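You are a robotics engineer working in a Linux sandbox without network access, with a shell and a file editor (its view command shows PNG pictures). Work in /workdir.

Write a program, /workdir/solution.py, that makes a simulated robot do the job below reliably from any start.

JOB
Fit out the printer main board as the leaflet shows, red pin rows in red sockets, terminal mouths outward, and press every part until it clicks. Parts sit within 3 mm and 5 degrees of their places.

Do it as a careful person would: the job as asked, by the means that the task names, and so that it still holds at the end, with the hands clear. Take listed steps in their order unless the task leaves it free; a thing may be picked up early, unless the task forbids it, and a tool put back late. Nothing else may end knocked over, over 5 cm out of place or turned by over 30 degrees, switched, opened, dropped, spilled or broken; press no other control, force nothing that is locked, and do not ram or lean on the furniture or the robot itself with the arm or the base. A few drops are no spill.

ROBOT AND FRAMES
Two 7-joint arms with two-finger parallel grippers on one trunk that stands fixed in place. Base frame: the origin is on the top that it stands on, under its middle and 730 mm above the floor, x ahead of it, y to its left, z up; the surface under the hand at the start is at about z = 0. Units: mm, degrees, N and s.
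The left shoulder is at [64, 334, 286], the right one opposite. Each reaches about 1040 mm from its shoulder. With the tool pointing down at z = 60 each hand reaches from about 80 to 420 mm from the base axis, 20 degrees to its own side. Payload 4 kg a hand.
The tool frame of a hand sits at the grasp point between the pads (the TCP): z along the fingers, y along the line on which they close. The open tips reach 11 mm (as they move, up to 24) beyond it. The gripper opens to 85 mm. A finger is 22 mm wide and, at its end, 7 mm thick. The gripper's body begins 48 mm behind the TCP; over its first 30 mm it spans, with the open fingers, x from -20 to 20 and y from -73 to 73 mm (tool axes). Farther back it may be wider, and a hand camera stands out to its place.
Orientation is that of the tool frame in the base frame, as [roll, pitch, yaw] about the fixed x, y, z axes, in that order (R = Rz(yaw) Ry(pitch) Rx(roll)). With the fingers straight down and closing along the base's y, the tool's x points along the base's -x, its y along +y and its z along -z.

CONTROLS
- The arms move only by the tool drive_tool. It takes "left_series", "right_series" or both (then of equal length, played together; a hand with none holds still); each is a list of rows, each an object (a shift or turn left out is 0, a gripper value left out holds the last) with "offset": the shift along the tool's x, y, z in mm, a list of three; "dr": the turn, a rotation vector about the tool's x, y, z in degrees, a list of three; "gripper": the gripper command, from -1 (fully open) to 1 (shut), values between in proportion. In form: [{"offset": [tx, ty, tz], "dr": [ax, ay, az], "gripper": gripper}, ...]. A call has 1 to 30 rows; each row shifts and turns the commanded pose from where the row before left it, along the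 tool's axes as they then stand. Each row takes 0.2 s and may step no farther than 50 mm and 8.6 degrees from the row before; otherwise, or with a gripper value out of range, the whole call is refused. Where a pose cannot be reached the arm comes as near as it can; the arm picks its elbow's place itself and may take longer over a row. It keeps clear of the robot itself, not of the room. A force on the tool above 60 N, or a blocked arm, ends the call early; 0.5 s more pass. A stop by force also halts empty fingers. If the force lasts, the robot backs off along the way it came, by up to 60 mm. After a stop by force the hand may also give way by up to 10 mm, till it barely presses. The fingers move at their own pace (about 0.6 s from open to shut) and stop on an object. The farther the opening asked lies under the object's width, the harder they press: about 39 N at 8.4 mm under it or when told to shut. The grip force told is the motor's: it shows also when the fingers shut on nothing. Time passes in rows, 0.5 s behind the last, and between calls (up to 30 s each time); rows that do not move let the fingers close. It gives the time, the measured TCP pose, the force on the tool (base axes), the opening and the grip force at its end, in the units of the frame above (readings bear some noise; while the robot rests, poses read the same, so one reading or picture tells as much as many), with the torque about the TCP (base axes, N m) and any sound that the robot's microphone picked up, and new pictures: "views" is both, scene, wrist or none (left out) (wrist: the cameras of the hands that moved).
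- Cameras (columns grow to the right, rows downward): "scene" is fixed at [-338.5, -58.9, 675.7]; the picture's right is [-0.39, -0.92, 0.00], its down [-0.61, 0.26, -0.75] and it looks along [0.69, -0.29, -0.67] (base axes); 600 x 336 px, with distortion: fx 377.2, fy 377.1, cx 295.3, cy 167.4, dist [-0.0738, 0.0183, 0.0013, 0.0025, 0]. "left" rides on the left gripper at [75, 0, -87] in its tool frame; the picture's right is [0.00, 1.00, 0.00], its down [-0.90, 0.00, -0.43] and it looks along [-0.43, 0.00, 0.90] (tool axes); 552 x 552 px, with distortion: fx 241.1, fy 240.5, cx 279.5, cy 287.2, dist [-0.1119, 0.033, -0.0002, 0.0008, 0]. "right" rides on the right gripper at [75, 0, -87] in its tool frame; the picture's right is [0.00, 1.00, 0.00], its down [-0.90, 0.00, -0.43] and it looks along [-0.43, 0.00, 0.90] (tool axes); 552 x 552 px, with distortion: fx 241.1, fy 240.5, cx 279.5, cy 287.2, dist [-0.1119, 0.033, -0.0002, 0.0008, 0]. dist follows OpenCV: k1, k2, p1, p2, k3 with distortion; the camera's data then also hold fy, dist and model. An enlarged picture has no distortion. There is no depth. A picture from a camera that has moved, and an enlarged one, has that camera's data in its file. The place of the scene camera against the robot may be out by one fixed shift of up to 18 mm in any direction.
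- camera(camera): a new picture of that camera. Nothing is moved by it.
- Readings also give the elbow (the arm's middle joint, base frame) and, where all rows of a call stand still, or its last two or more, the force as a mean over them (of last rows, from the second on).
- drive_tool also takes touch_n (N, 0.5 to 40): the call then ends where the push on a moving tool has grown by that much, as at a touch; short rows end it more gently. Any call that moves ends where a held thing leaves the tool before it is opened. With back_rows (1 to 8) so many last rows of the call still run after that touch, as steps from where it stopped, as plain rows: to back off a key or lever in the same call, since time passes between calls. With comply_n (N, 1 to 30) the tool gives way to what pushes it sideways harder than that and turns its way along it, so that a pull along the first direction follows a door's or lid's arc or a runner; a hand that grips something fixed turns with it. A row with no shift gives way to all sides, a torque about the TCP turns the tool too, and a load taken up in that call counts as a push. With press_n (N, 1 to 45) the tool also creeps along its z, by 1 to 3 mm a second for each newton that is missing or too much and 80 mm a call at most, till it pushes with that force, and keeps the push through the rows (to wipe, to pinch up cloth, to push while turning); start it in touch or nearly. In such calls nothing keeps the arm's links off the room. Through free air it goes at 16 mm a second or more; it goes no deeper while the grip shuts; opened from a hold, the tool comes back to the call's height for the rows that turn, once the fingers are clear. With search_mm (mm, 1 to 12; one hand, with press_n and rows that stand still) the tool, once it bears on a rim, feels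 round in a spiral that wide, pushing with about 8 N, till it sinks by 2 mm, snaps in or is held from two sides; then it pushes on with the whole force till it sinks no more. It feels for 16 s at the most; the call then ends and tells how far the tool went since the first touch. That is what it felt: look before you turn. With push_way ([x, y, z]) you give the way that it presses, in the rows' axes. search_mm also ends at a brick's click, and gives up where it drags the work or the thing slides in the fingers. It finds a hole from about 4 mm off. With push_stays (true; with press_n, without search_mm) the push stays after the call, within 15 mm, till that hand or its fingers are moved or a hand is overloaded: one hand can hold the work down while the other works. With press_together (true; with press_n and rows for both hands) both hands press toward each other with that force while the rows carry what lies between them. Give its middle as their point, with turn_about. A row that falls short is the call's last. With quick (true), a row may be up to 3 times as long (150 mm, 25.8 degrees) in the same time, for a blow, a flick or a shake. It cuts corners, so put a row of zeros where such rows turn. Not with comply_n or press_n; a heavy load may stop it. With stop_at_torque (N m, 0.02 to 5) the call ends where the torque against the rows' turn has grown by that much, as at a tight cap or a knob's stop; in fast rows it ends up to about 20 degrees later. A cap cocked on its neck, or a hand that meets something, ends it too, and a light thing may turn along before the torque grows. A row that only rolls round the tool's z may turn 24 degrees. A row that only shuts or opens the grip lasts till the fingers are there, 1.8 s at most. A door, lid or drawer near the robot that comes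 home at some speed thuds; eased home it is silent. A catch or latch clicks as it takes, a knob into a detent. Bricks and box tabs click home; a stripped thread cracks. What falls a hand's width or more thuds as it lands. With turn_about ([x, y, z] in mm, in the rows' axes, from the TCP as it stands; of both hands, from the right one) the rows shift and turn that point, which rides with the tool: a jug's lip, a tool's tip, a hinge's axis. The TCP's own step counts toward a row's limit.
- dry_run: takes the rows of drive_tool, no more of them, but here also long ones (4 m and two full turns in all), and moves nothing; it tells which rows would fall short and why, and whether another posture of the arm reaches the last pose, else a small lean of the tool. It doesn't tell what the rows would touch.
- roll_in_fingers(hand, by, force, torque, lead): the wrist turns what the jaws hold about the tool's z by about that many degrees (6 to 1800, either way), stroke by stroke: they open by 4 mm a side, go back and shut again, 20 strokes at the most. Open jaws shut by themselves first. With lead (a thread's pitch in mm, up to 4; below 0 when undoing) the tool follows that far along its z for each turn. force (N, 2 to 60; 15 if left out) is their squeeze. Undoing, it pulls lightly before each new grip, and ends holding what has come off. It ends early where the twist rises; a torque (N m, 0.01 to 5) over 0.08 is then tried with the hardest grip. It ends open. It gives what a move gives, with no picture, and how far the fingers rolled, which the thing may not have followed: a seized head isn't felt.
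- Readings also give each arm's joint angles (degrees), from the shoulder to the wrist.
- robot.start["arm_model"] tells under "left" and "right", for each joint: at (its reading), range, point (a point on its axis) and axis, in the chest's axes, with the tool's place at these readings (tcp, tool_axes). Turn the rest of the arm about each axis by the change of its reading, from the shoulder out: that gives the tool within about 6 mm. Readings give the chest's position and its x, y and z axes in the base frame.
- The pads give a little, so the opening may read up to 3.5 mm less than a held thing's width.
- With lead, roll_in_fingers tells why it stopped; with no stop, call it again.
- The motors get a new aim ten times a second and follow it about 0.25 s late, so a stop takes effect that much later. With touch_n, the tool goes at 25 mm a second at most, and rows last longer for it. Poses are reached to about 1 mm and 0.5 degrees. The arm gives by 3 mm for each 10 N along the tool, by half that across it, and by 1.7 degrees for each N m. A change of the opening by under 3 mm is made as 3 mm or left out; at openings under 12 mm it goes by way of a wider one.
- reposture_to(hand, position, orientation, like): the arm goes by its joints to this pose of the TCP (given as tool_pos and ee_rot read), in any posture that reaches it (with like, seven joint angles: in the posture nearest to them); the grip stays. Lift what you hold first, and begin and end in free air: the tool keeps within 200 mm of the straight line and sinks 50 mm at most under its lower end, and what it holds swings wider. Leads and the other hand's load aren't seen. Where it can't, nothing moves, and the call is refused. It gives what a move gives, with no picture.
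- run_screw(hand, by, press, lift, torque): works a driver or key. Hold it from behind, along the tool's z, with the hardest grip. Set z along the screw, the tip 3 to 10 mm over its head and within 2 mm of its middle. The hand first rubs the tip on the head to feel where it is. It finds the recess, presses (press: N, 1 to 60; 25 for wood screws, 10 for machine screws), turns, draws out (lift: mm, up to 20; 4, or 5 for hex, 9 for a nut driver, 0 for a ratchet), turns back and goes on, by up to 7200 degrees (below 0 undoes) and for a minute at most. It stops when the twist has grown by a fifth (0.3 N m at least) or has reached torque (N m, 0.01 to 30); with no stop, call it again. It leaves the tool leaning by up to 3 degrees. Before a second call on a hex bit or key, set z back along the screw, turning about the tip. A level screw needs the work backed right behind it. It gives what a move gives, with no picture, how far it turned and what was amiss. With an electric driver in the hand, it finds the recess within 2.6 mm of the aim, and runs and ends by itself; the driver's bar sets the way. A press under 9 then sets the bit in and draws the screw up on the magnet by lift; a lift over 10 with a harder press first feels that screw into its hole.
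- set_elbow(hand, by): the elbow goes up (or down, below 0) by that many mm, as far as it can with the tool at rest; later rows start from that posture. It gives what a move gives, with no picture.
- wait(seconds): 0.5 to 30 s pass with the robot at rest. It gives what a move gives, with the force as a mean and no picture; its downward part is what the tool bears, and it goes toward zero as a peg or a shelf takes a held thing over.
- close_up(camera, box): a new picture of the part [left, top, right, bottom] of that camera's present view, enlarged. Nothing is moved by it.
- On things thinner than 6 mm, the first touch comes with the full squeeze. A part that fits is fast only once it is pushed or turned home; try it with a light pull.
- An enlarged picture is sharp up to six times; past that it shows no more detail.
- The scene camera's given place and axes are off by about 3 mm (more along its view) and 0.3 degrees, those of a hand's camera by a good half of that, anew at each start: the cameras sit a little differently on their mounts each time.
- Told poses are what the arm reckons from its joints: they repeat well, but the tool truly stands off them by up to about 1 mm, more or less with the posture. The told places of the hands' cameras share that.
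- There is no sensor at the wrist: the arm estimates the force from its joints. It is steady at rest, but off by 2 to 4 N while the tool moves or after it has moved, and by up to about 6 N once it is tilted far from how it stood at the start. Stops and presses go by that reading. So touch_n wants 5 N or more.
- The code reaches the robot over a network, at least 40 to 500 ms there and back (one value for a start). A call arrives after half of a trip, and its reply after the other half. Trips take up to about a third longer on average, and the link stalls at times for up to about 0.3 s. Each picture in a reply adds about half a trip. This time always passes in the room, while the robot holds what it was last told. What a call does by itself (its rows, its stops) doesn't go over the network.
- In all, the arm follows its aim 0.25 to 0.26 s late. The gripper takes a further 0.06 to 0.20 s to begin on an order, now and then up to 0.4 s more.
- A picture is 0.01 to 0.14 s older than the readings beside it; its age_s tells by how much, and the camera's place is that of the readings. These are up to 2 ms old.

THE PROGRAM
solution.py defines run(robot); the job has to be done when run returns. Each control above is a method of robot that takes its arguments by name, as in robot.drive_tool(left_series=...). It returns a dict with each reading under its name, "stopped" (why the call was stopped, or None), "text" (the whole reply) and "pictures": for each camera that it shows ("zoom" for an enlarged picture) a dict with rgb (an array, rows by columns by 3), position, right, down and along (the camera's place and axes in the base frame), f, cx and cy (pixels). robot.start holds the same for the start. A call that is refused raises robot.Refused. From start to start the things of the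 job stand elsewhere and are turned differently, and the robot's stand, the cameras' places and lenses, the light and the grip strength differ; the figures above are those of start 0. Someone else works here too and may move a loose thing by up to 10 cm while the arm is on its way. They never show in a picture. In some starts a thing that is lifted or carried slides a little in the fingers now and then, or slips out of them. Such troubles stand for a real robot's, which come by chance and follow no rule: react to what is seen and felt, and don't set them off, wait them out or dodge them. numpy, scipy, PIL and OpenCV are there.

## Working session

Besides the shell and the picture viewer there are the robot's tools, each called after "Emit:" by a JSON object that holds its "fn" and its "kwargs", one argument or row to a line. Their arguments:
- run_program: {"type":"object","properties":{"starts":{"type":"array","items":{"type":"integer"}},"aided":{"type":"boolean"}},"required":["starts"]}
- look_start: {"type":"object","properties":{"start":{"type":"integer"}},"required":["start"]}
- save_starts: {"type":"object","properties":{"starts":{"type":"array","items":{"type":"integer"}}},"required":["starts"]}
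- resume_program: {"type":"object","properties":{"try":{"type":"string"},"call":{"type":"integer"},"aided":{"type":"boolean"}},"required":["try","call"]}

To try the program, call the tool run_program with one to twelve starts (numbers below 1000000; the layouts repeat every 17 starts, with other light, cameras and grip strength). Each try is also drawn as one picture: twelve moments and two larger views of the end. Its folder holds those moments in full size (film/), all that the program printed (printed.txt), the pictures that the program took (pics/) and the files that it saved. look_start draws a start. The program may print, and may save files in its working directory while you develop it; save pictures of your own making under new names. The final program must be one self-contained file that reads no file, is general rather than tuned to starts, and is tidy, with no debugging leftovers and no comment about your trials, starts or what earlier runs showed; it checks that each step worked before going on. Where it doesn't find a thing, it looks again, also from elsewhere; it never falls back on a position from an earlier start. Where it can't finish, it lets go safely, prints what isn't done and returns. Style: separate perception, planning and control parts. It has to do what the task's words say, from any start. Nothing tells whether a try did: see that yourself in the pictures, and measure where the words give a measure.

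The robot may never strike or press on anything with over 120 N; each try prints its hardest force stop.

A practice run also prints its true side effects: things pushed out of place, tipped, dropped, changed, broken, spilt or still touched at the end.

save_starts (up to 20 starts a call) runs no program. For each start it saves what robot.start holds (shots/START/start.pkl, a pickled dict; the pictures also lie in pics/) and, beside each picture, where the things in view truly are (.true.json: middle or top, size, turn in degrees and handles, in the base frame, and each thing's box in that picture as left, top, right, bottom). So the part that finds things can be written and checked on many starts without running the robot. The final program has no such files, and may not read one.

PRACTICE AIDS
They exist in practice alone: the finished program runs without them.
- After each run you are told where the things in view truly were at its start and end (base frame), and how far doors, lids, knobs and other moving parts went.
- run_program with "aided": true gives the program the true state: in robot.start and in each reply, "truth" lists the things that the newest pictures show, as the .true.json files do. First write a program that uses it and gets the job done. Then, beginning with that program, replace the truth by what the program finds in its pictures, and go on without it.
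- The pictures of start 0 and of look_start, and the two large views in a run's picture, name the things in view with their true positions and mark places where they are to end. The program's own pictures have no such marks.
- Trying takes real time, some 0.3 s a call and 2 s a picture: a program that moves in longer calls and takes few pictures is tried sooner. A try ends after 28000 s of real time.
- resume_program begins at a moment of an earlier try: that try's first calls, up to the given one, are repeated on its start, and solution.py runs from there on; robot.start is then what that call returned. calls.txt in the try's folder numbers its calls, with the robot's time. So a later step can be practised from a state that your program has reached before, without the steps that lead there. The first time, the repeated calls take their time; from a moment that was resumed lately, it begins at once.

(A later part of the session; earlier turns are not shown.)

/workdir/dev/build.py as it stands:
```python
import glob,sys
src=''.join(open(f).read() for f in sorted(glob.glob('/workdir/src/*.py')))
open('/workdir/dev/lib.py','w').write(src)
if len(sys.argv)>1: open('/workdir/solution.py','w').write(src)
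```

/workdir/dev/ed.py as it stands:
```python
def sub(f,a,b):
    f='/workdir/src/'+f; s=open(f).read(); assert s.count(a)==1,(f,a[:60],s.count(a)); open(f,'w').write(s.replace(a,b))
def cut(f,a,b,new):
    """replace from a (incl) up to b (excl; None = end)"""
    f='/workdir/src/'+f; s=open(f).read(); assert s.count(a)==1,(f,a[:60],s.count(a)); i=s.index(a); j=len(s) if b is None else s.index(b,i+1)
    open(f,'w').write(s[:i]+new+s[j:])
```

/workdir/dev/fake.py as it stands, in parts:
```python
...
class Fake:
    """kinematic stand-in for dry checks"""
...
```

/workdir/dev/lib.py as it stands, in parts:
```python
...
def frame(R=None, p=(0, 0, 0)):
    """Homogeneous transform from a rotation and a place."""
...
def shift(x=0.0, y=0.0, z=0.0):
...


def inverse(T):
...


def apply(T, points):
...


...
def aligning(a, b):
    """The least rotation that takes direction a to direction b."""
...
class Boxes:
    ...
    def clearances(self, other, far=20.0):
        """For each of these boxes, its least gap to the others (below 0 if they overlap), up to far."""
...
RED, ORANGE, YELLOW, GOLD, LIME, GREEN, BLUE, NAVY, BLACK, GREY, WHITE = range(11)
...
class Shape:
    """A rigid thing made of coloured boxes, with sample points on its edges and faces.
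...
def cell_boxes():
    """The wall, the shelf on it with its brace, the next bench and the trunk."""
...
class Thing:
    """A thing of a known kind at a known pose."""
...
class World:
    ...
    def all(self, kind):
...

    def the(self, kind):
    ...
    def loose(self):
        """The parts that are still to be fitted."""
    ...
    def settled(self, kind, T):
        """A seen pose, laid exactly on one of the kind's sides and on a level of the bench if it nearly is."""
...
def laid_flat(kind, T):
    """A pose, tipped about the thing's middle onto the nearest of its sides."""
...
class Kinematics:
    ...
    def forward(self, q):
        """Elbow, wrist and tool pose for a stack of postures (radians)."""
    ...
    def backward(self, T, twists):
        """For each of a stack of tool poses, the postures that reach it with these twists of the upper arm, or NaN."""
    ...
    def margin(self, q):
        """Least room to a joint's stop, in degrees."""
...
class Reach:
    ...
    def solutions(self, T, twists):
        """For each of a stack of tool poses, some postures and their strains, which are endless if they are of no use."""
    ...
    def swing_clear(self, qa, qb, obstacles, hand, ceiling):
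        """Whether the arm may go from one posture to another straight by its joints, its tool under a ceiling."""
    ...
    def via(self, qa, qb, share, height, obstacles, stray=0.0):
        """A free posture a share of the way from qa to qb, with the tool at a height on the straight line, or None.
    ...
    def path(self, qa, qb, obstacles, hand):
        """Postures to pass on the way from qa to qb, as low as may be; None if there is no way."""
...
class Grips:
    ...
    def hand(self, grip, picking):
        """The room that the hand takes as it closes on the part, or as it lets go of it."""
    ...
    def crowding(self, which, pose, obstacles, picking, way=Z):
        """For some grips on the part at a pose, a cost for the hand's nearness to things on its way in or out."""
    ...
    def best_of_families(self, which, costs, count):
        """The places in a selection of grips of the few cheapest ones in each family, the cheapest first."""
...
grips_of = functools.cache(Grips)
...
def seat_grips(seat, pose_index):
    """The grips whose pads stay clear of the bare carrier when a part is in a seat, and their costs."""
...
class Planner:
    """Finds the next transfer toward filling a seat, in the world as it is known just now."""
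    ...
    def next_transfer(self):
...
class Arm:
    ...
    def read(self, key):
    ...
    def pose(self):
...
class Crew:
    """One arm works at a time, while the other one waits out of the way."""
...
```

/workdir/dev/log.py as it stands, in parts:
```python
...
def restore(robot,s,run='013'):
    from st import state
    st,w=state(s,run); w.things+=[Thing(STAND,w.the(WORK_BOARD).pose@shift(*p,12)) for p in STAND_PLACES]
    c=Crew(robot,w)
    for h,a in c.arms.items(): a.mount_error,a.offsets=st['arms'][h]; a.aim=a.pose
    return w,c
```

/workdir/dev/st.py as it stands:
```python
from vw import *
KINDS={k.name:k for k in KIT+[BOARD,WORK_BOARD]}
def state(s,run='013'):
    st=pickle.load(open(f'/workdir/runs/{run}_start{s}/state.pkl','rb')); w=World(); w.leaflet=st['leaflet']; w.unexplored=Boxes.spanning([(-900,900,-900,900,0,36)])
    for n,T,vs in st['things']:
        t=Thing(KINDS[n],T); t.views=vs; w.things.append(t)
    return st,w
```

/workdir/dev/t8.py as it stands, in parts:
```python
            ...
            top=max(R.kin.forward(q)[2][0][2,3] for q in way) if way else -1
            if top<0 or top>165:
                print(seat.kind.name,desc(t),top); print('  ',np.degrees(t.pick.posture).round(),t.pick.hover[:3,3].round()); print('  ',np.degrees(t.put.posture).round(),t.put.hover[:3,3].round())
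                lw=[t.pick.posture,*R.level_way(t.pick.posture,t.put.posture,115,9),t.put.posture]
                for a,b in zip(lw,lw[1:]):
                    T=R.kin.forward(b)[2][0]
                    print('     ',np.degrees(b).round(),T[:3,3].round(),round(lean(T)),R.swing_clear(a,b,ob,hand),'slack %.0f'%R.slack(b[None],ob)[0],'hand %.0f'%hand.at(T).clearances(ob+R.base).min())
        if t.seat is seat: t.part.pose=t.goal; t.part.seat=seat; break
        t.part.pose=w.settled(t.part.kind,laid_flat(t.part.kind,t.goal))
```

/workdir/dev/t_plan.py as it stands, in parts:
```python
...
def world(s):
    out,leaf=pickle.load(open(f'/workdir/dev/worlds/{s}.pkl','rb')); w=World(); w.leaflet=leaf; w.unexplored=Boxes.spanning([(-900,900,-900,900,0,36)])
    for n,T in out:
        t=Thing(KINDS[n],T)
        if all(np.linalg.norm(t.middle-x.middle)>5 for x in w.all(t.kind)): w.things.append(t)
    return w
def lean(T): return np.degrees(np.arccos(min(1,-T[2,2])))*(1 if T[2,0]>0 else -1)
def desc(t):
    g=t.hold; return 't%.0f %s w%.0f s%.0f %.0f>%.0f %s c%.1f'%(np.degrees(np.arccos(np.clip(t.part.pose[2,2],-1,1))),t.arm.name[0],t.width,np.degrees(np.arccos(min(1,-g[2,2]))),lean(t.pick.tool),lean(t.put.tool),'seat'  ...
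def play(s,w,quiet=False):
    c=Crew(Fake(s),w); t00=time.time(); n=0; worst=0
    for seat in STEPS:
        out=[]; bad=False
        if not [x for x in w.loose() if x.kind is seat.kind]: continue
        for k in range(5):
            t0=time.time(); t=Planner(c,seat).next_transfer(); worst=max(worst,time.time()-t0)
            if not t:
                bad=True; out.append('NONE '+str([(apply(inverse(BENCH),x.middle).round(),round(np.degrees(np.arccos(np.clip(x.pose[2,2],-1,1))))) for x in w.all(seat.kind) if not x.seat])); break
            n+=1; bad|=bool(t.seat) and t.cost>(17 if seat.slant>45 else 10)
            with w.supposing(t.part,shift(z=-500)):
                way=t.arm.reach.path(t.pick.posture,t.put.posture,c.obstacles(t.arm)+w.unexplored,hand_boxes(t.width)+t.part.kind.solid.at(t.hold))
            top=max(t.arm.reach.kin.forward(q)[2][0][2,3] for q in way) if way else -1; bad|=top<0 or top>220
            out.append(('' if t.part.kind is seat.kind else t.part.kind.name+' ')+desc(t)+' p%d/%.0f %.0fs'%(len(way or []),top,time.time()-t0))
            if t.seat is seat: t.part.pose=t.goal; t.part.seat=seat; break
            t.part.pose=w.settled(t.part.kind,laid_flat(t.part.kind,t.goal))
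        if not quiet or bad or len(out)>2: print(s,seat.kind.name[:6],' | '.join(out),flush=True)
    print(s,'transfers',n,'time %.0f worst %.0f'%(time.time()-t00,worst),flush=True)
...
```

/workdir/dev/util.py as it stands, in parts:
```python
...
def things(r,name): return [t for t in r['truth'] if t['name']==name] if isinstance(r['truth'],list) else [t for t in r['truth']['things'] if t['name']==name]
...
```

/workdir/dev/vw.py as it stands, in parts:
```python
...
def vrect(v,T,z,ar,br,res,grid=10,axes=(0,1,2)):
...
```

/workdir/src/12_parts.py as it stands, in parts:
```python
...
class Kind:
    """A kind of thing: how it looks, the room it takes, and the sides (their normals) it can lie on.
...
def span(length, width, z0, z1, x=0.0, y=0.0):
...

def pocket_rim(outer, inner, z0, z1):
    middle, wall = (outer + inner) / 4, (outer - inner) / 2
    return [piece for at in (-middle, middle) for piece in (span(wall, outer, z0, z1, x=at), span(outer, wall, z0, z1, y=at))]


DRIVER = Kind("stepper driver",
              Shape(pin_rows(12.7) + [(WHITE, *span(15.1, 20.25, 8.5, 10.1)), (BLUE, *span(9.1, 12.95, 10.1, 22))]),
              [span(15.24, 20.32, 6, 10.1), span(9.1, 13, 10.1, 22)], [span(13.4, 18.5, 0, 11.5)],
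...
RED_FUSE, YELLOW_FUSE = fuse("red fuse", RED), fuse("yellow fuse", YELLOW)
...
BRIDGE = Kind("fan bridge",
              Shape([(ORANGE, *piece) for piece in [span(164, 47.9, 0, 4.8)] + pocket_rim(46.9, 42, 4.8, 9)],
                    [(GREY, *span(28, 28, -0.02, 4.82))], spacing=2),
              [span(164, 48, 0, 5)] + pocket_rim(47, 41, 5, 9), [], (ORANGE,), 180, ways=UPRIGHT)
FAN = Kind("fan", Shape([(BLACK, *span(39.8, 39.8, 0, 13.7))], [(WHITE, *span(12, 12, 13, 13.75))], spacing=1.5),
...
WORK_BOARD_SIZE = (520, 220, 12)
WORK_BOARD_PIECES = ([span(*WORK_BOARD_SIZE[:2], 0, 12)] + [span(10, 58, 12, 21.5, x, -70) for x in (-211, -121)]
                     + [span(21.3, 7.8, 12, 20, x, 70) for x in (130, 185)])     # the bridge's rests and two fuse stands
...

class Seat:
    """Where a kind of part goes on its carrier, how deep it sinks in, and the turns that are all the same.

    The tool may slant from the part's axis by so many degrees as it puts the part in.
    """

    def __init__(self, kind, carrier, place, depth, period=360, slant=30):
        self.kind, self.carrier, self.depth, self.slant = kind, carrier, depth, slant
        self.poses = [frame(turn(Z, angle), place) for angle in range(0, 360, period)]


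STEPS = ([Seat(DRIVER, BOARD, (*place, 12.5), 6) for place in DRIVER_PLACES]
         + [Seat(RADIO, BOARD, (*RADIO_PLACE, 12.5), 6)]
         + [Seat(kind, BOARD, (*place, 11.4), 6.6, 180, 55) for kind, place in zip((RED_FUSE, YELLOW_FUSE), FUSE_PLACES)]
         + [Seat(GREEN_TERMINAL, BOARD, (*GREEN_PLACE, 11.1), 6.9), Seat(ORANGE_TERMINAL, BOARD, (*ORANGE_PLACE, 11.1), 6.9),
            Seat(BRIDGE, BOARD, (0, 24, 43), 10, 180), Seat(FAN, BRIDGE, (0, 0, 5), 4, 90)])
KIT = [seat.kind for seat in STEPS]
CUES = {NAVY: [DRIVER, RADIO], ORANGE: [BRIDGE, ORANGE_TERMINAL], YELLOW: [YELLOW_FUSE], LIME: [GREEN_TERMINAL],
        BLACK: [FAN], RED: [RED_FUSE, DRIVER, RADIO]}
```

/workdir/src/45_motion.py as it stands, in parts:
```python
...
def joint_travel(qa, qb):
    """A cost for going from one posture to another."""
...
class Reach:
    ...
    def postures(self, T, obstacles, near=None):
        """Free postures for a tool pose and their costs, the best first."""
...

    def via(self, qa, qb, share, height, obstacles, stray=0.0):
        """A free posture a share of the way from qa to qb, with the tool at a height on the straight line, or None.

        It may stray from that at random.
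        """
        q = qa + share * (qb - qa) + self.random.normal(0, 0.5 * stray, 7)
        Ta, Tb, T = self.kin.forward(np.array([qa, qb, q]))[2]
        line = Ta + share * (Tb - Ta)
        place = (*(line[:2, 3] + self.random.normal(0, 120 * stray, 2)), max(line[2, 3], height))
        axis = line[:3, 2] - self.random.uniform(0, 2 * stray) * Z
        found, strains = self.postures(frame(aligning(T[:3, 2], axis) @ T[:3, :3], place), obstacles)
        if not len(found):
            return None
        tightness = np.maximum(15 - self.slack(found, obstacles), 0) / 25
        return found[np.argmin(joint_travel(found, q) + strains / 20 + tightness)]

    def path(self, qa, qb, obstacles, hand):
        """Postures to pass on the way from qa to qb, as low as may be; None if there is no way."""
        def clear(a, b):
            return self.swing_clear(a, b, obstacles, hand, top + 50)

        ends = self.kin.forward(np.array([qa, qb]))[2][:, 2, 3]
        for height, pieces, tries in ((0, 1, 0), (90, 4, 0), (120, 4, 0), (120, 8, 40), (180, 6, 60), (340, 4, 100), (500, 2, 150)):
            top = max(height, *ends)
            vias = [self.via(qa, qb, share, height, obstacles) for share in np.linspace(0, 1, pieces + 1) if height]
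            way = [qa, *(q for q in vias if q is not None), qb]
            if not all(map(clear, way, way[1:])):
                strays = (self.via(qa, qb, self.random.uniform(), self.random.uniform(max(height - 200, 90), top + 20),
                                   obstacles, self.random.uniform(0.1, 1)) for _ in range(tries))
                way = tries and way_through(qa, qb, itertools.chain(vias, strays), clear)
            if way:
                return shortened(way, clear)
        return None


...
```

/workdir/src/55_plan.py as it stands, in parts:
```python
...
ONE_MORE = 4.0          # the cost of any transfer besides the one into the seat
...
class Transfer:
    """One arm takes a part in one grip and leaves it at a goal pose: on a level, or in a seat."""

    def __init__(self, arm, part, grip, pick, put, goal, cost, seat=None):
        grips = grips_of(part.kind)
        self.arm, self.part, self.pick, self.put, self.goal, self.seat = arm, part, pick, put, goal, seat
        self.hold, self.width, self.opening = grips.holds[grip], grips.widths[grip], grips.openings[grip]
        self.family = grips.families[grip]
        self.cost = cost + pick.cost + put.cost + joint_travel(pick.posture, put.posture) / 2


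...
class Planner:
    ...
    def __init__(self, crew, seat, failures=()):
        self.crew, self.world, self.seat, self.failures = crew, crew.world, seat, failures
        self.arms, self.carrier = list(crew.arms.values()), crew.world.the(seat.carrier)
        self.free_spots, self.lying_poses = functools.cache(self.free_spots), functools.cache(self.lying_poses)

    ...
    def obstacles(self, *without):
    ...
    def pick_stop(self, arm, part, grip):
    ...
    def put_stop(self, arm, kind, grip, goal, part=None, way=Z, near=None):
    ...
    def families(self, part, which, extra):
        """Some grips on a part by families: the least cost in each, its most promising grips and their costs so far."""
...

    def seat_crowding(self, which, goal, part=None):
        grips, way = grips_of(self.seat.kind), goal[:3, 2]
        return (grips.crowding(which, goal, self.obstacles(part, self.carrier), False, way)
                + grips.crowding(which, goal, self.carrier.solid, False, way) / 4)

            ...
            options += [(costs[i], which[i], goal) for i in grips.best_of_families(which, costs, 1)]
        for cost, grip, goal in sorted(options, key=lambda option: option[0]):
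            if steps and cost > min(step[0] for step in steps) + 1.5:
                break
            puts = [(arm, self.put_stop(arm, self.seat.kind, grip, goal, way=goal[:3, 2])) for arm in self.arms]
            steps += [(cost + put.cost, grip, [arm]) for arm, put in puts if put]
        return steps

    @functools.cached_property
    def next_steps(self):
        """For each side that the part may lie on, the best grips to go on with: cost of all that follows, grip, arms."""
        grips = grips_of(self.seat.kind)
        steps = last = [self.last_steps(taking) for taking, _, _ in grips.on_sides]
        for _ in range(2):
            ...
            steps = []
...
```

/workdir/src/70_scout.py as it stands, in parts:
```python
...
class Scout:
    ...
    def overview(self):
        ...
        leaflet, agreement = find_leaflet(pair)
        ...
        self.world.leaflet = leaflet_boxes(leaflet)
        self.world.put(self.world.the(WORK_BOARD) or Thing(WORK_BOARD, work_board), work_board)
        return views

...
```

```bash
cd /workdir/dev && cat > t11.py <<'EOF'
from st import *
ims=[]
for s in (9,0,6,13):
    st,w=state(s); W=w.the(WORK_BOARD).pose@shift(130,70,0)
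    row=[vrect(v,W,20,(-20,20),(-16,16),0.1,5) for v in st.get('stand',[])]
    if row: ims.append(np.hstack(row))
print([i.shape for i in ims])
cv2.imwrite('o.png',np.vstack([i for i in ims if i.shape==ims[0].shape][:3]))
EOF
python3 t11.py; python3 t3.py
```

```text
[(320, 1200, 3), (320, 1200, 3), (320, 1200, 3), (320, 1200, 3)]
[ 9.51 -5.68 20.5 ] [-11.12  -4.61  20.5 ]
[-11.82  -5.49  20.5 ] [10.39 -4.59 20.5 ]
[-11.75   2.19  20.5 ] [10.27  3.3  20.5 ]
[ 9.53  2.15 20.5 ] [-11.19   3.27  20.5 ]
[ 7.2  -3.24 20.5 ] [-8.88 -2.18 20.5 ]
[-9.46 -2.92 20.5 ] [ 8.   -2.25 20.5 ]
[-9.45 -0.16 20.5 ] [ 7.96  0.82 20.5 ]
[ 7.34 -0.14 20.5 ] [-8.89  0.83 20.5 ]
[array([-12.1 ,  -4.59,  20.5 ]), array([-12.06,   3.21,  20.5 ]), array([-9.66, -2.3 , 20.5 ]), array([-9.68,  0.93, 20.5 ]), array([ 6.95,  0.78, 20.5 ]), array([ 6.98, -2.19, 20.5 ]), array([-9.46, -1.27, 20.5 ]), array([-9.47,  0.12, 20.5 ])]
[array([-10.64,  -4.6 ,  12.  ]), array([-10.69,   3.21,  12.  ])]
```

View /workdir/dev/o.png

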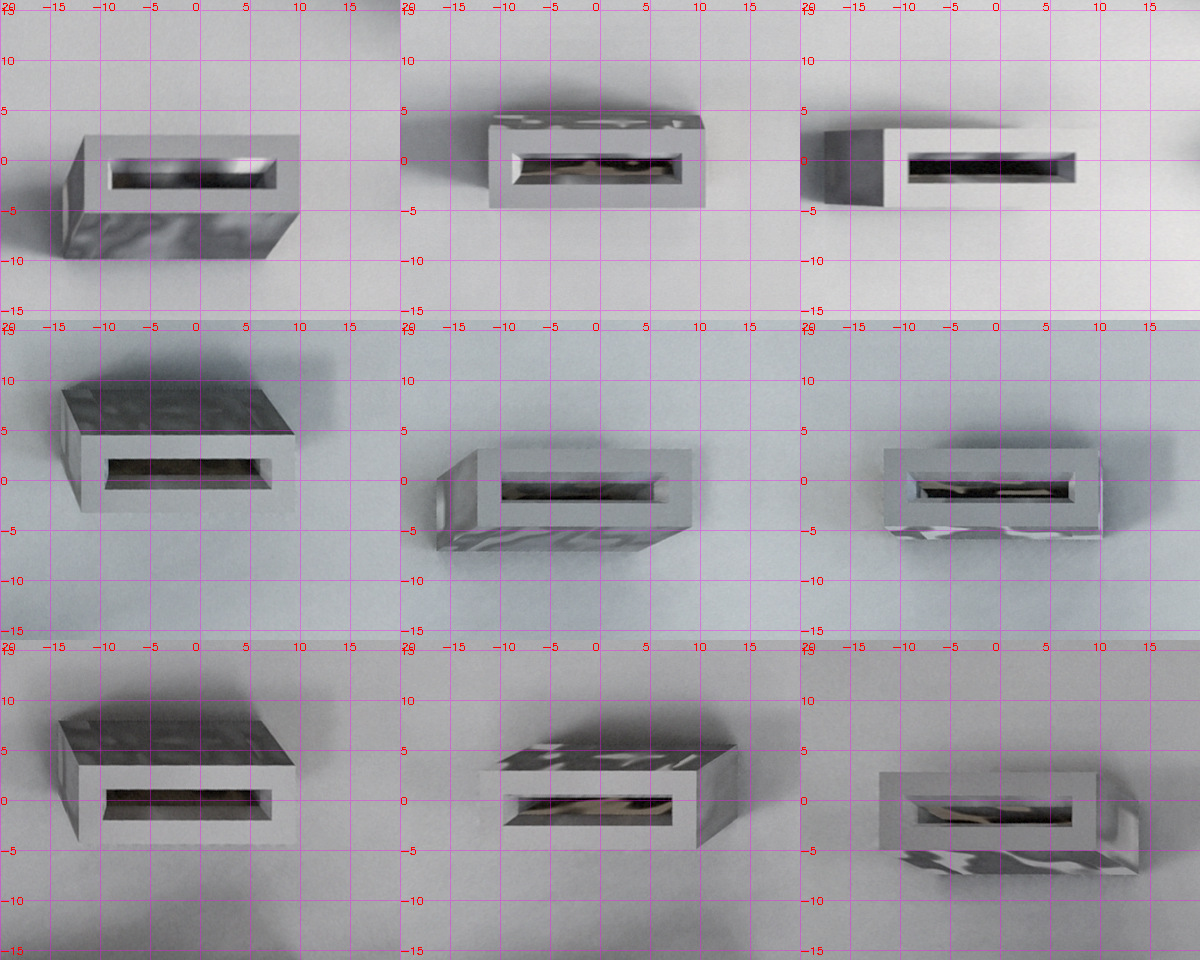

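```bash
cd /workdir && cat > /tmp/e4.py <<'EOF'
import sys; sys.path.insert(0,'/workdir/dev')
from ed import *
cut('12_parts.py','def pocket_rim(','DRIVER = Kind(','''def pocket_rim(outer, inner, z0, z1):
    """The four walls between an outer and an inner length and width."""
    (x, y), (dx, dy) = np.add(outer, inner) / 4, np.subtract(outer, inner) / 2
    return [wall for side in (-1, 1) for wall in (span(dx, outer[1], z0, z1, x=side * x), span(outer[0], dy, z0, z1, y=side * y))]


''')
sub('12_parts.py','pocket_rim(46.9, 42, 4.8, 9)','pocket_rim((46.9, 46.9), (42, 42), 4.8, 9)')
sub('12_parts.py','pocket_rim(47, 41, 5, 9)','pocket_rim((47, 47), (41, 41), 5, 9)')
cut('12_parts.py','WORK_BOARD_PIECES = (','class Seat:','''WORK_BOARD_PIECES = [span(*WORK_BOARD_SIZE[:2], 0, 12)] + [span(10, 58, 12, 21.5, x, -70) for x in (-211, -121)]
WORK_BOARD = Kind("work board", Shape([(GREY, *piece) for piece in WORK_BOARD_PIECES], spacing=20), WORK_BOARD_PIECES)
STAND = Kind("fuse stand", Shape([(GREY, *wall) for wall in pocket_rim((21.4, 7.8), (16.6, 3), 0, 8)],
                                 [(BLACK, *span(15, 1.4, 0, 7.1)), (GREY, *span(16.6, 3, 0, 7))]), [span(21.4, 7.8, 0, 8)])
STAND_PLACES = [(129, 69.3, 12), (184, 69.3, 12)]       # on the work board


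''')
sub('12_parts.py','''KIT = [seat.kind for seat in STEPS]
''','''KIT = [seat.kind for seat in STEPS]
IN_STAND = {kind: Seat(kind, STAND, (0, 0, 1.4), 6.6, 180, 55) for kind in (RED_FUSE, YELLOW_FUSE)}
''')
sub('70_scout.py','''        self.world.put(self.world.the(WORK_BOARD) or Thing(WORK_BOARD, work_board), work_board)
''','''        if not self.world.the(WORK_BOARD):
            self.world.things += [Thing(WORK_BOARD, work_board)] + [Thing(STAND, work_board @ shift(*at)) for at in STAND_PLACES]
''')
f='55_plan.py'
sub(f,'''goal, cost, seat=None):
        grips = grips_of(part.kind)
        self.arm, self.part, self.pick, self.put, self.goal, self.seat = arm, part, pick, put, goal, seat
''','''goal, cost, seat=None, carrier=None):
        grips = grips_of(part.kind)
        self.arm, self.part, self.pick, self.put, self.goal = arm, part, pick, put, goal
        self.seat, self.carrier = seat, carrier
''')
sub(f,'''        self.arms, self.carrier = list(crew.arms.values()), crew.world.the(seat.carrier)
''','''        self.arms = list(crew.arms.values())
''')
cut(f,'    def seat_crowding(','    @functools.cached_property\n    def next_steps','''    def sockets(self):
        """The ways into the seat, and for a fuse into a stand: seat, carrier, goal pose, grips and their costs."""
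        seats = [(self.seat, 0)] + [(seat, 2 * ONE_MORE) for kind, seat in IN_STAND.items() if kind is self.seat.kind]
        for seat, extra in seats:
            for carrier, (index, pose) in itertools.product(self.world.all(seat.carrier), enumerate(seat.poses)):
                which, costs = seat_grips(seat, index)
                yield seat, carrier, carrier.pose @ pose, which, costs + extra

    def seat_crowding(self, which, carrier, goal, part=None):
        grips, way = grips_of(self.seat.kind), goal[:3, 2]
        return (grips.crowding(which, goal, self.obstacles(part, carrier), False, way)
                + grips.crowding(which, goal, carrier.solid, False, way) / 4)

    def into_seat(self, part):
        def by_family(which, costs, seat, carrier, goal):
            costs = costs + grips_of(part.kind).crowding(which, part.pose, self.obstacles(part), True)
            costs += self.seat_crowding(which, carrier, goal, part)
            for arm in self.arms:
                yield costs.min(), by_arm(arm, which[costs.argmin()], costs.min(), seat, carrier, goal)

        def by_arm(arm, grip, cost, seat, carrier, goal):
            pick = self.pick_stop(arm, part, grip)
            put = pick and self.put_stop(arm, part.kind, grip, goal, part, goal[:3, 2], pick.posture)
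            if put:
                transfer = Transfer(arm, part, grip, pick, put, goal, cost, seat, carrier)
                yield transfer.cost, transfer

        for seat, carrier, goal, grips, extra in self.sockets():
            for least, which, costs in self.families(part, grips, extra):
                yield least + 1.5, by_family(which, costs, seat, carrier, goal)

    def last_steps(self, taking):
        """The best grips into a socket, given each grip's cost of taking the part: cost, grip and arms."""
        grips, options, steps = grips_of(self.seat.kind), [], []
        for _, carrier, goal, which, costs in self.sockets():
            costs = costs + grips.costs[which] + taking[which]
            few = grips.best_of_families(which, costs, 12)
            which, costs = which[few], costs[few] + self.seat_crowding(which[few], carrier, goal)
            options += [(costs[i], which[i], goal) for i in grips.best_of_families(which, costs, 1)]
        for cost, grip, goal in sorted(options, key=lambda option: option[0]):
            if steps and cost > min(step[0] for step in steps) + 1.5:
                break
            puts = [(arm, self.put_stop(arm, self.seat.kind, grip, goal, way=goal[:3, 2])) for arm in self.arms]
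            steps += [(cost + put.cost, grip, [arm]) for arm, put in puts if put]
        return steps

''')
EOF
python3 /tmp/e4.py && python3 dev/build.py && cd dev && python3 - <<'EOF'
import re
s=open('t_plan.py').read()
s=s.replace("    return w\ndef lean","    w.things+=[Thing(STAND,w.the(WORK_BOARD).pose@shift(*at)) for at in STAND_PLACES]\n    return w\ndef lean")
s=s.replace("'seat' if t.seat else","t.seat.carrier.name[-5:] if t.seat else")
s=s.replace("t.part.pose=w.settled(t.part.kind,laid_flat(t.part.kind,t.goal))","t.part.pose=t.goal if t.seat else w.settled(t.part.kind,laid_flat(t.part.kind,t.goal))")
s=s.replace("t.cost>(17 if seat.slant>45 else 10)","t.cost>(23 if seat.slant>45 else 10)").replace("len(out)>2","len(out)>3")
open('t_plan.py','w').write(s)
s=open('t8.py').read()
s=s.replace("t.part.pose=w.settled(t.part.kind,laid_flat(t.part.kind,t.goal))","t.part.pose=t.goal if t.seat else w.settled(t.part.kind,laid_flat(t.part.kind,t.goal))")
s=s.replace("if top<0 or top>165:","if top<0:").replace("*R.level_way(t.pick.posture,t.put.posture,115,9)","*[q for q in [R.via(t.pick.posture,t.put.posture,x,120,ob) for x in np.linspace(0,1,9)] if q is not None]").replace("R.swing_clear(a,b,ob,hand)","R.swing_clear(a,b,ob,hand,600)")
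open('t8.py','w').write(s)
s=open('log.py').read()
s=s.replace("shift(*p,12)","shift(*p)")
open('log.py','w').write(s)
EOF
export OMP_NUM_THREADS=1; (python3 t8.py 6 > a.txt 2>&1; python3 t8.py 5 >> a.txt 2>&1 ) & python3 t8.py 7; wait; cat a.txt
```

```text
[[-175. -126. -175.    2. -175. -117. -175.]
 [ 175.  126.  175.  145.  175.  117.  175.]]
[[-175. -126. -175.    2. -175. -117. -175.]
 [ 175.  126.  175.  145.  175.  117.  175.]]
stepper driver t0 l w13 s0 57>0 board c4.9 -1
   [ 66.  62.  10.  80. 156. -96.  -8.] [136.  -4.  75.]
   [ 70.  46.   0.  77.  -0.  57. -25.] [ 251. -204.   93.]
      [  66.   57.   10.   80.  157. -100.   -9.] [136.  -4. 120.] 57 True slack 92 hand 20
      [ 67.  55.  10.  77. 157. -98. -13.] [150. -29. 120.] 51 True slack 92 hand 20
      [ 67.  53.  10.  75. 159. -95. -27.] [165. -54. 120.] 44 True slack 93 hand 20
      [ 74.  52.  20.  74. 154. -92. -46.] [179. -79. 120.] 36 True slack 99 hand 20
      [ 75.  50.  20.  74. 156. -87. -81.] [ 193. -104.  120.] 28 True slack 91 hand 20
      [ 66.  47.   0.  74. -10.  78.  50.] [ 208. -129.  120.] -21 False slack 74 hand 20
      [67. 46.  0. 75. -7. 71. 17.] [ 222. -154.  120.] -13 True slack 59 hand 20
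      [69. 45.  0. 75. -4. 65. -8.] [ 237. -179.  120.] -6 True slack 45 hand 16
      [ 70.  44.   0.  75.  -0.  60. -25.] [ 251. -204.  120.] 0 True slack 33 hand 17
      [ 70.  46.   0.  77.  -0.  57. -25.] [ 251. -204.   93.] 0 True slack 37 hand 13
[[-175. -126. -175.    2. -175. -117. -175.]
 [ 175.  126.  175.  145.  175.  117.  175.]]
stepper driver t0 l w20 s68 -37>62 [122  41] c15.0 -1
   [  96.   42.    0.  109. -127.  -48. -140.] [199. -99.  79.]
   [ 56.  65.   0.  74. 149. -96. -23.] [135. -64.  75.]
      [  96.   36.    0.  108. -131.  -52. -133.] [199. -99. 120.] -37 True slack 17 hand 20
      [  85.   35.  -10.  106. -136.  -54.  -93.] [191. -95. 120.] -29 True slack 45 hand 20
      [  67.   37.  -30.  102. -137.  -61.  -51.] [183. -90. 120.] -20 True slack 76 hand 20
      [  79.   35.    0.   97.    8.   57. -145.] [175. -86. 120.] 11 False slack 62 hand 20
      [ 72.  39.   0.  90.  -6.  67. -42.] [167. -81. 120.] -16 True slack 58 hand 20
      [  76.   46.   20.   84.  153.  -82. -112.] [159. -77. 120.] -30 False slack 95 hand 20
      [ 66.  51.  10.  79. 152. -90. -63.] [151. -73. 120.] 43 True slack 90 hand 20
      [ 63.  57.  10.  76. 147. -98. -35.] [143. -68. 120.] 53 True slack 85 hand 20
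      [ 56.  61.   0.  74. 149. -99. -25.] [135. -64. 120.] 62 True slack 54 hand 20
      [ 56.  65.   0.  74. 149. -96. -23.] [135. -64.  75.] 62 True slack 31 hand 16
red fuse t0 r w19 s30 57>-30 board c11.8 -1
   [-74.  52.   0. 112. 149. -70. -10.] [ 263. -488.   73.]
   [ 32.  34.   0. 121.   8.  55.   7.] [ 260. -245.   84.]
      [-74.  45.   0. 113. 150. -75. -13.] [ 263. -488.  120.] 57 True slack 142 hand 20
      [-62.  38.  10. 121. 146. -70.  -8.] [ 263. -457.  120.] 49 True slack 125 hand 20
      [-47.  30.  20. 129. 143. -63. -11.] [ 262. -427.  120.] 39 True slack 102 hand 20
      [-34.  21.  20. 135. 146. -52. -30.] [ 262. -397.  120.] 28 True slack 91 hand 20
      [-22.  14.  10. 138. 157. -42. -68.] [ 262. -366.  120.] 17 True slack 92 hand 20
      [ -9.  13.   0. 137.  -7.  40.  66.] [ 261. -336.  120.] -10 False slack 103 hand 20
      [  2.  17. -10. 133.   7.  46.  29.] [ 261. -306.  120.] -15 True slack 117 hand 20
      [ 15.  23. -10. 126.  11.  54.  10.] [ 261. -275.  120.] -23 True slack 122 hand 20
      [ 32.  29.   0. 120.   7.  61.   8.] [ 260. -245.  120.] -30 True slack 115 hand 20
      [ 32.  34.   0. 121.   8.  55.   7.] [ 260. -245.   84.] -30 True slack 94 hand 17
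```

```bash
cd /workdir && cat > /tmp/e5.py <<'EOF'
import sys; sys.path.insert(0,'/workdir/dev')
from ed import *
cut('45_motion.py','    def via(self','    def path(self','''    def carried(self, q, place):
        """The posture q with its tool brought to a place by the shoulder and the elbow alone."""
        steps = np.eye(7)[[0, 1, 3]] * 0.01
        for _ in range(6):
            p = self.kin.forward(np.vstack([q, q + steps]))[2][:, :3, 3]
            q = q + np.clip(np.linalg.lstsq((p[1:] - p[0]).T, place - p[0], rcond=0.02)[0], -30, 30) @ steps
            q = np.clip(q, self.kin.limits[:, 0] + 0.08, self.kin.limits[:, 1] - 0.08)
        return q

    def via(self, qa, qb, share, height, obstacles, stray=0.0):
        """A free posture a share of the way from qa to qb, with the tool at a height on the straight line, or None.

        It may stray from that at random.
        """
        q = qa + share * (qb - qa) + self.random.normal(0, 0.5 * stray, 7)
        Ta, Tb, T = self.kin.forward(np.array([qa, qb, q]))[2]
        line = Ta + share * (Tb - Ta)
        place = (*(line[:2, 3] + self.random.normal(0, 120 * stray, 2)), max(line[2, 3], height))
        axis = line[:3, 2] - self.random.uniform(0, 2 * stray) * Z
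        found = np.vstack([self.carried(q, place), self.postures(frame(aligning(T[:3, 2], axis) @ T[:3, :3], place), obstacles)[0]])
        slack = self.slack(found, obstacles)
        costs = joint_travel(found, q) + np.maximum(15 - slack, 0) / 25 + 0.25 * (np.arange(len(found)) == 0)
        costs[(slack < 0) | (np.abs(found[:, 5]) < np.radians(7))] = np.inf
        return found[costs.argmin()] if np.isfinite(costs.min()) else None

''')
EOF
python3 /tmp/e5.py && python3 dev/build.py && cd dev && export OMP_NUM_THREADS=1 && (timeout 570 python3 t_plan.py q 0 1 2 3 4 5 6 7 8 > a.txt 2>&1 & timeout 570 python3 t_plan.py q 9 10 11 12 13 14 15 16 > b.txt 2>&1; wait; cat a.txt b.txt)
```

```text
0 steppe t104 l w20 s105 -1>-1 [229  75] c23.1 p1/84 1s | t104 r w13 s45 59>-45 [220  81] c12.7 p0/-1 4s | t0 l w13 s0 -0>0 board c2.8 p2/120 0s
0 steppe t180 l w15 s128 52>-20 [186  30] c26.4 p0/-1 4s | t107 l w15 s68 -40>62 [220  22] c13.7 p3/120 1s | t0 l w13 s0 -0>0 board c2.8 p3/120 0s
0 yellow t87 l w19 s82 4>-2 [228  77] c29.8 p1/79 1s | t87 r w19 s23 64>-22 stand c19.9 p0/-1 3s | t0 l w5 s8 7>7 board c3.7 p3/120 0s
0 transfers 21 time 27 worst 2
1 steppe t104 l w13 s82 -22>70 [159 -21] c22.2 p0/-1 5s | t0 l w13 s0 0>0 board c2.6 p3/126 0s
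1 transfers 25 time 19 worst 2
2 steppe t104 l w20 s105 1>1 [225  90] c23.1 p1/80 1s | t104 l w20 s68 -37>62 [121  40] c16.2 p5/500 3s | t0 l w13 s0 -0>-0 board c2.5 p3/120 0s
2 yellow orange terminal t90 r w14 s68 22>22 [494 -69] c33.3 p1/83 1s | NONE [(array([ 458., -134.,    2.]), 87)]
2 transfers 23 time 19 worst 4
3 steppe t102 l w15 s105 -4>63 [122  39] c39.1 p3/102 1s | t180 l w20 s150 -30>40 [556   9] c23.3 p2/120 1s | t104 r w13 s45 59>-45 [562   1] c13.1 p2/90 1s | t0 r w13 s0 -0>0 board c3.7 p3/120 0s
3 transfers 26 time 18 worst 2
4 steppe t111 l w20 s128 -40>-23 [539   2] c25.8 p0/-1 4s | t104 r w13 s45 59>-45 [171  85] c13.7 p2/120 1s | t0 l w13 s0 -0>-0 board c3.0 p3/120 0s
4 steppe NONE [(array([ 79., 148.,   7.]), 104)]
4 steppe NONE [(array([ 79., 148.,   7.]), 104)]
4 red fu orange terminal t90 r w14 s98 -7>-7 [579  14] c33.3 p1/80 1s | yellow fuse t87 l w19 s90 3>3 [481   4] c35.0 p1/79 1s | yellow fuse t87 l w19 s90 3>-3 [499  -1] c35.2 p1/79 1s | yellow fuse t87 l w19 s82 4>-2 [218  21] c35.2 p2/120 1s | NONE [(array([503.,  71.,  14.]), 87)]
4 transfers 23 time 22 worst 2
5 steppe t104 l w20 s105 1>1 [229  89] c22.9 p1/80 1s | t104 l w20 s68 -37>62 [122  41] c15.0 p4/342 3s | t0 l w13 s0 -0>-0 board c2.5 p3/120 0s
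5 steppe NONE [(array([64., 93.,  9.]), 107), (array([ 246., -128.,    9.]), 107)]
5 steppe NONE [(array([64., 93.,  9.]), 107), (array([ 246., -128.,    9.]), 107)]
5 transfers 19 time 20 worst 3
6 transfers 21 time 10 worst 2
7 transfers 22 time 13 worst 2
8 transfers 25 time 15 worst 2
9 steppe NONE [(array([103., 137.,   7.]), 104)]
9 transfers 23 time 22 worst 2
10 transfers 26 time 16 worst 2
11 yellow fan t0 r w40 s23 -22>-23 [501 -79] c32.7 p1/81 2s | green terminal t90 l w24 s98 -8>-8 [377 -49] c32.8 p1/81 1s | green terminal t90 l w24 s98 -8>-8 [377 -49] c32.5 p1/81 1s | green terminal t90 l w24 s98 -8>-8 [377 -49] c32.5 p1/81 1s | green terminal t90 l w24 s98 -8>-8 [377 -49] c32.5 p1/81 1s
11 transfers 26 time 17 worst 2
12 steppe NONE [(array([214., -22.,  19.]), 104)]
12 transfers 21 time 13 worst 1
13 orange NONE [(array([ 359., -125.,    6.]), 90)]
13 transfers 21 time 15 worst 1
14 steppe NONE [(array([ 95., 144.,  14.]), 68)]
14 yellow t87 r w19 s45 42>-45 stand c23.6 p4/108 0s | t0 r w5 s0 -0>0 board c3.7 p2/120 0s
14 transfers 19 time 13 worst 2
15 steppe t104 l w20 s60 -44>54 [200  19] c13.8 p0/-1 4s | t0 l w13 s0 0>-0 board c2.7 p3/120 0s
15 red fu green terminal t90 l w24 s90 0>-0 [222  70] c33.0 p1/80 1s | NONE [(array([444., 124.,   2.]), 87)]
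15 transfers 21 time 18 worst 2
16 steppe t104 l w20 s120 16>16 [206  50] c28.0 p1/82 1s | t104 l w20 s68 -37>62 [240  79] c18.9 p3/120 1s | t0 r w13 s30 30>31 board c7.9 p0/-1 4s
16 transfers 27 time 22 worst 2
```

```bash
cd /workdir/dev && cat > t12.py <<'EOF'
from t_plan import *
import collections
def names(p,part,boxes):
    w=p.world; L=[(t.kind.name[:4],t.solid) for t in w.things if t is not part]+[('leaf',w.leaflet),('wall',cell_boxes()[:4]),('trunk',cell_boxes()[4:])]+[(a.name,a.reach.base) for a in p.arms]
    return '+'.join(n for n,b in L if boxes.clearances(b).min()<1.3)
def why(p,arm,part,grip):
    g=grips_of(part.kind); T=part.pose@g.tools[grip]; ob=p.crew.obstacles(arm,part); R=arm.reach
    q=R.kin.backward(T,TWISTS)[0]
    if not (R.kin.margin(q)>4).any(): return 'noIK'
    q,c=R.solutions(T,TWISTS); q=q[np.isfinite(c)]
    if not len(q): return 'strain'
    s=R.slack(q,ob)
    if s.max()<=0: return 'slack%.0f/%.0f'%(s.max(),R.slack(q,p.world.room).max())
    return 'ok' if p.pick_stop(arm,part,grip) else 'hover'
def explain(p,part):
    g=grips_of(part.kind); z=BENCH[:3,:3].T@part.pose[:3,2]
    print('PART',part.kind.name,apply(inverse(BENCH),part.middle).round(),'tilt %.0f'%np.degrees(np.arccos(z[2])),'top toward %.0f'%np.degrees(np.arctan2(z[1],z[0])),[('%.0f'%s[0][0],len(s)) if s else None for s in p.next_steps])
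    out=[]
    for least,which,costs in sorted(p.families(part,g.every,0),key=lambda x:x[0])[:22]:
        cc=costs+g.crowding(which,part.pose,p.obstacles(part),True); grip=which[cc.argmin()]
        T=part.pose@g.tools[grip]
        out.append('w%.0f %.0f:'%(g.widths[grip],lean(T))+('X'+names(p,part,g.hand(grip,True).at(T)) if not np.isfinite(cc.min()) else ','.join(why(p,a,part,grip) for a in p.arms)))
    print('  ',' | '.join(out))
if __name__=='__main__':
  for s in map(int,sys.argv[1:]):
    w=world(s); c=Crew(Fake(s),w); done=False
    for seat in STEPS:
        for k in range(5):
            p=Planner(c,seat); t=p.next_transfer()
            if not t or t.part.kind is not seat.kind:
                print('layout',s)
                for part in w.loose():
                    if part.kind is seat.kind: explain(p,part); done=True
                break
            if t.seat is seat: t.part.pose=t.goal; t.part.seat=seat; break
            t.part.pose=t.goal if t.seat else w.settled(t.part.kind,laid_flat(t.part.kind,t.goal))
        if done and seat.kind is not DRIVER: break
        if done: 
            for x in w.all(DRIVER):
                if not x.seat: w.things.remove(x)
            done=False
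EOF
export OMP_NUM_THREADS=1; python3 t12.py 2 4 5 9 > a.txt 2>&1 & python3 t12.py 11 12 13 14 15 2>&1 | grep -v "^layout" ; wait; grep -v ^layout a.txt
```

```text
PART yellow fuse [ 416. -124.    2.] tilt 87 top toward 157 [('21', 3), ('21', 3)]
   w19 -4:Xwork | w19 4:Xwork | w19 3:Xwork | w19 -3:Xwork | w19 -12:Xwork+right | w19 12:Xwork | w19 11:Xwork | w19 -11:Xwork | w19 -19:Xwork+right | w19 19:Xwork | w19 18:Xwork | w19 -18:Xwork | w19 -27:Xwork+right | w19 27:Xwork+right | w19 -42:Xwork+gree+right | w19 42:Xwork+gree+right | w19 -34:Xwork+right | w19 34:Xwork+right | w19 49:Xwork+gree+right | w19 26:Xwork | w19 -26:Xwork | w19 57:Xwork+gree+right
PART stepper driver [214. -22.  19.] tilt 104 top toward 11 [('2', 6), ('16', 4), ('14', 4), ('15', 4), ('15', 4), ('24', 4)]
   w20 1:Xfan  | w20 -1:Xfan  | w20 8:Xfan  | w20 -8:Xfan  | w20 16:Xfan  | w20 -16:Xfan  | w20 23:Xwork+fan  | w20 -23:Xwork+fan  | w20 -7:Xfan  | w20 7:Xfan  | w20 31:Xfan  | w20 -31:Xfan +trunk | w20 38:Xwork+fan +trunk | w20 -38:Xwork+fan +trunk | w20 -14:Xfan  | w20 14:Xfan  | w20 46:Xfan +trunk | w20 -46:Xfan +trunk | w20 22:Xfan  | w20 -22:Xfan  | w20 -29:Xfan  | w20 29:Xfan 
PART orange terminal [ 359. -125.    6.] tilt 90 top toward 138 [('3', 6), ('13', 4), ('8', 1), ('8', 1), ('13', 4), ('19', 4)]
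   w14 -0:Xwork+right | w14 0:Xwork+right | w14 7:Xwork+right | w14 -7:Xwork+right | w14 -8:Xwork+right | w14 8:Xwork+right | w14 15:Xwork+right | w14 -15:Xwork+right | w14 22:Xwork+right | w14 -22:Xwork+right | w14 15:Xwork+right | w14 -15:Xwork+right | w14 30:Xwork+right | w14 -30:Xwork+right | w14 -23:Xwork+right | w14 23:Xwork+right | w14 37:Xwork+right | w14 -37:Xwork+fan +right | w14 -30:Xwork+main+right | w14 30:Xwork+main+right | w14 45:Xwork+right | w14 -45:Xwork+fan +right
PART stepper driver [ 95. 144.  14.] tilt 68 top toward -46 [('2', 6), ('16', 4), ('14', 4), ('15', 4), ('15', 4), ('24', 4)]
   w13 -47:Xtrunk | w13 47:Xtrunk | w20 -41:Xtrunk | w20 41:Xtrunk | w20 20:Xtrunk | w20 -20:Xtrunk | w20 30:Xtrunk | w20 -30:Xtrunk | w20 21:Xtrunk | w20 -21:Xtrunk | w20 -21:Xtrunk | w20 21:Xtrunk | w13 54:Xtrunk | w20 25:Xtrunk | w20 -25:Xtrunk | w20 36:noIK,slack-10/111 | w20 -36:noIK,slack-10/111 | w20 -24:Xtrunk | w20 24:Xtrunk | w20 -34:Xtrunk | w20 34:Xtrunk | w20 29:Xtrunk
PART red fuse [444. 124.   2.] tilt 87 top toward 155 [('12', 4), ('12', 4)]
   w19 4:Xwork+leaf | w19 -4:Xwork+leaf | w19 -3:Xwork+leaf | w19 3:Xwork+leaf | w19 12:Xwork+leaf | w19 -12:Xwork+leaf | w19 -11:Xwork+leaf | w19 11:Xwork+leaf | w19 19:Xwork+leaf | w19 -19:Xwork+leaf | w19 -18:Xwork+leaf | w19 18:Xwork+leaf | w19 27:Xwork+leaf | w19 -27:Xwork+leaf | w19 42:Xwork+leaf | w19 -42:Xwork+leaf | w19 34:Xwork+leaf | w19 -34:Xwork+leaf | w19 49:Xwork+leaf | w19 -26:Xwork+leaf | w19 26:Xwork+leaf | w19 57:Xwork+gree+leaf
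PART yellow fuse [ 458. -134.    2.] tilt 87 top toward -7 [('21', 3), ('21', 3)]
   w19 4:Xwork | w19 -4:Xwork | w19 -3:Xwork | w19 3:Xwork | w19 12:Xwork | w19 -12:Xwork | w19 -11:Xwork | w19 11:Xwork | w19 19:Xwork | w19 -19:Xwork | w19 -18:Xwork+right | w19 18:Xwork | w19 27:Xwork | w19 -27:Xwork | w19 42:Xwork | w19 -42:Xwork | w19 34:Xwork | w19 -34:Xwork | w19 49:Xwork | w19 -26:Xwork+right | w19 26:Xwork+right | w19 57:Xwork
PART stepper driver [ 79. 148.   7.] tilt 104 top toward -33 [('2', 6), ('16', 4), ('14', 4), ('15', 4), ('15', 4), ('24', 4)]
   w20 -1:Xleaf+trunk | w20 1:Xleaf+trunk | w20 -8:Xtrunk | w20 8:Xtrunk | w20 -16:Xtrunk | w20 16:Xtrunk | w20 -23:noIK,slack-22/126 | w20 23:noIK,slack-22/126 | w20 7:Xleaf+trunk | w20 -7:Xleaf+trunk | w20 -31:noIK,slack-26/109 | w20 31:noIK,slack-26/109 | w20 -38:noIK,slack-58/88 | w20 38:noIK,slack-58/88 | w20 14:Xleaf+trunk | w20 -14:Xleaf+trunk | w20 46:Xleft | w20 -46:Xleft | w20 22:Xleaf+trunk | w20 -22:Xleaf+trunk | w20 29:Xleaf | w20 -29:Xleaf
PART red fuse [503.  71.  14.] tilt 87 top toward -108 [('12', 4), ('12', 4)]
   w19 4:Xwork+fuse | w19 -4:Xwork+fuse | w19 -3:Xfuse | w19 3:Xfuse | w19 12:Xwork+fuse+fuse | w19 -12:Xwork+fuse+fuse | w19 -11:Xfuse | w19 11:Xfuse | w19 19:Xwork+fuse+fuse | w19 -19:Xwork+fuse+fuse | w19 -18:Xfuse | w19 18:Xfuse | w19 27:Xwork+fuse+fuse | w19 -27:Xwork+fuse+fuse | w19 42:Xwork+main+fuse+fuse | w19 -42:Xwork+main+fuse+fuse | w19 34:Xwork+main+fuse+fuse | w19 -34:Xwork+main+fuse+fuse | w19 -49:Xwork+main+gree+fuse+fuse | w19 49:Xwork+main+fuse+fuse | w19 -26:Xwork+fuse+leaf | w19 26:Xwork+fuse
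PART stepper driver [64. 93.  9.] tilt 107 top toward -58 [('2', 6), ('16', 4), ('14', 4), ('15', 4), ('15', 4), ('24', 4)]
   w15 5:Xtrunk | w15 -5:Xtrunk | w15 -2:Xtrunk | w15 2:Xtrunk | w15 13:Xtrunk | w15 -13:Xtrunk | w15 -20:Xtrunk | w15 20:Xtrunk | w15 28:Xtrunk | w15 -28:Xtrunk | w15 35:noIK,slack-20/87 | w15 -35:noIK,slack-20/87 | w15 -10:Xtrunk | w15 10:Xtrunk | w15 43:noIK,slack-41/62 | w15 -43:noIK,slack-41/62 | w15 -17:Xtrunk | w15 17:Xtrunk | w15 -25:Xtrunk | w15 25:Xtrunk | w15 -32:Xtrunk | w15 32:Xtrunk
PART stepper driver [ 246. -128.    9.] tilt 107 top toward 82 [('2', 6), ('16', 4), ('14', 4), ('15', 4), ('15', 4), ('24', 4)]
   w15 2:Xwork+right | w15 -2:Xwork+right | w15 -5:Xwork+right | w15 5:Xwork+right | w15 -13:Xright | w15 13:Xright | w15 -20:Xright | w15 20:Xright | w15 -28:Xright | w15 28:Xright | w15 -35:Xright | w15 35:Xright | w15 10:Xwork+right | w15 -10:Xwork+right | w15 -43:Xright | w15 43:Xright | w15 17:Xwork+right | w15 -17:Xwork+right | w15 25:Xright | w15 -25:Xright | w15 -32:Xright | w15 32:Xright
PART stepper driver [103. 137.   7.] tilt 104 top toward -127 [('2', 6), ('16', 4), ('14', 4), ('15', 4), ('15', 4), ('24', 4)]
   w20 1:Xwork+leaf+trunk | w20 -1:Xwork+leaf | w20 -8:Xleaf | w20 8:Xleaf | w20 16:Xleaf | w20 -16:Xleaf | w20 -23:Xleaf | w20 23:Xleaf | w20 7:Xwork+leaf | w20 -7:Xwork+leaf+trunk | w20 -31:Xleaf | w20 31:Xleaf | w20 38:Xleaf | w20 -38:Xleaf | w20 14:Xwork+leaf+trunk | w20 -14:Xwork+leaf+trunk | w20 46:Xleaf | w20 -46:Xleaf | w20 22:Xleaf+trunk | w20 -22:Xleaf+trunk | w20 29:Xleaf+trunk | w20 -29:Xleaf+trunk
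```

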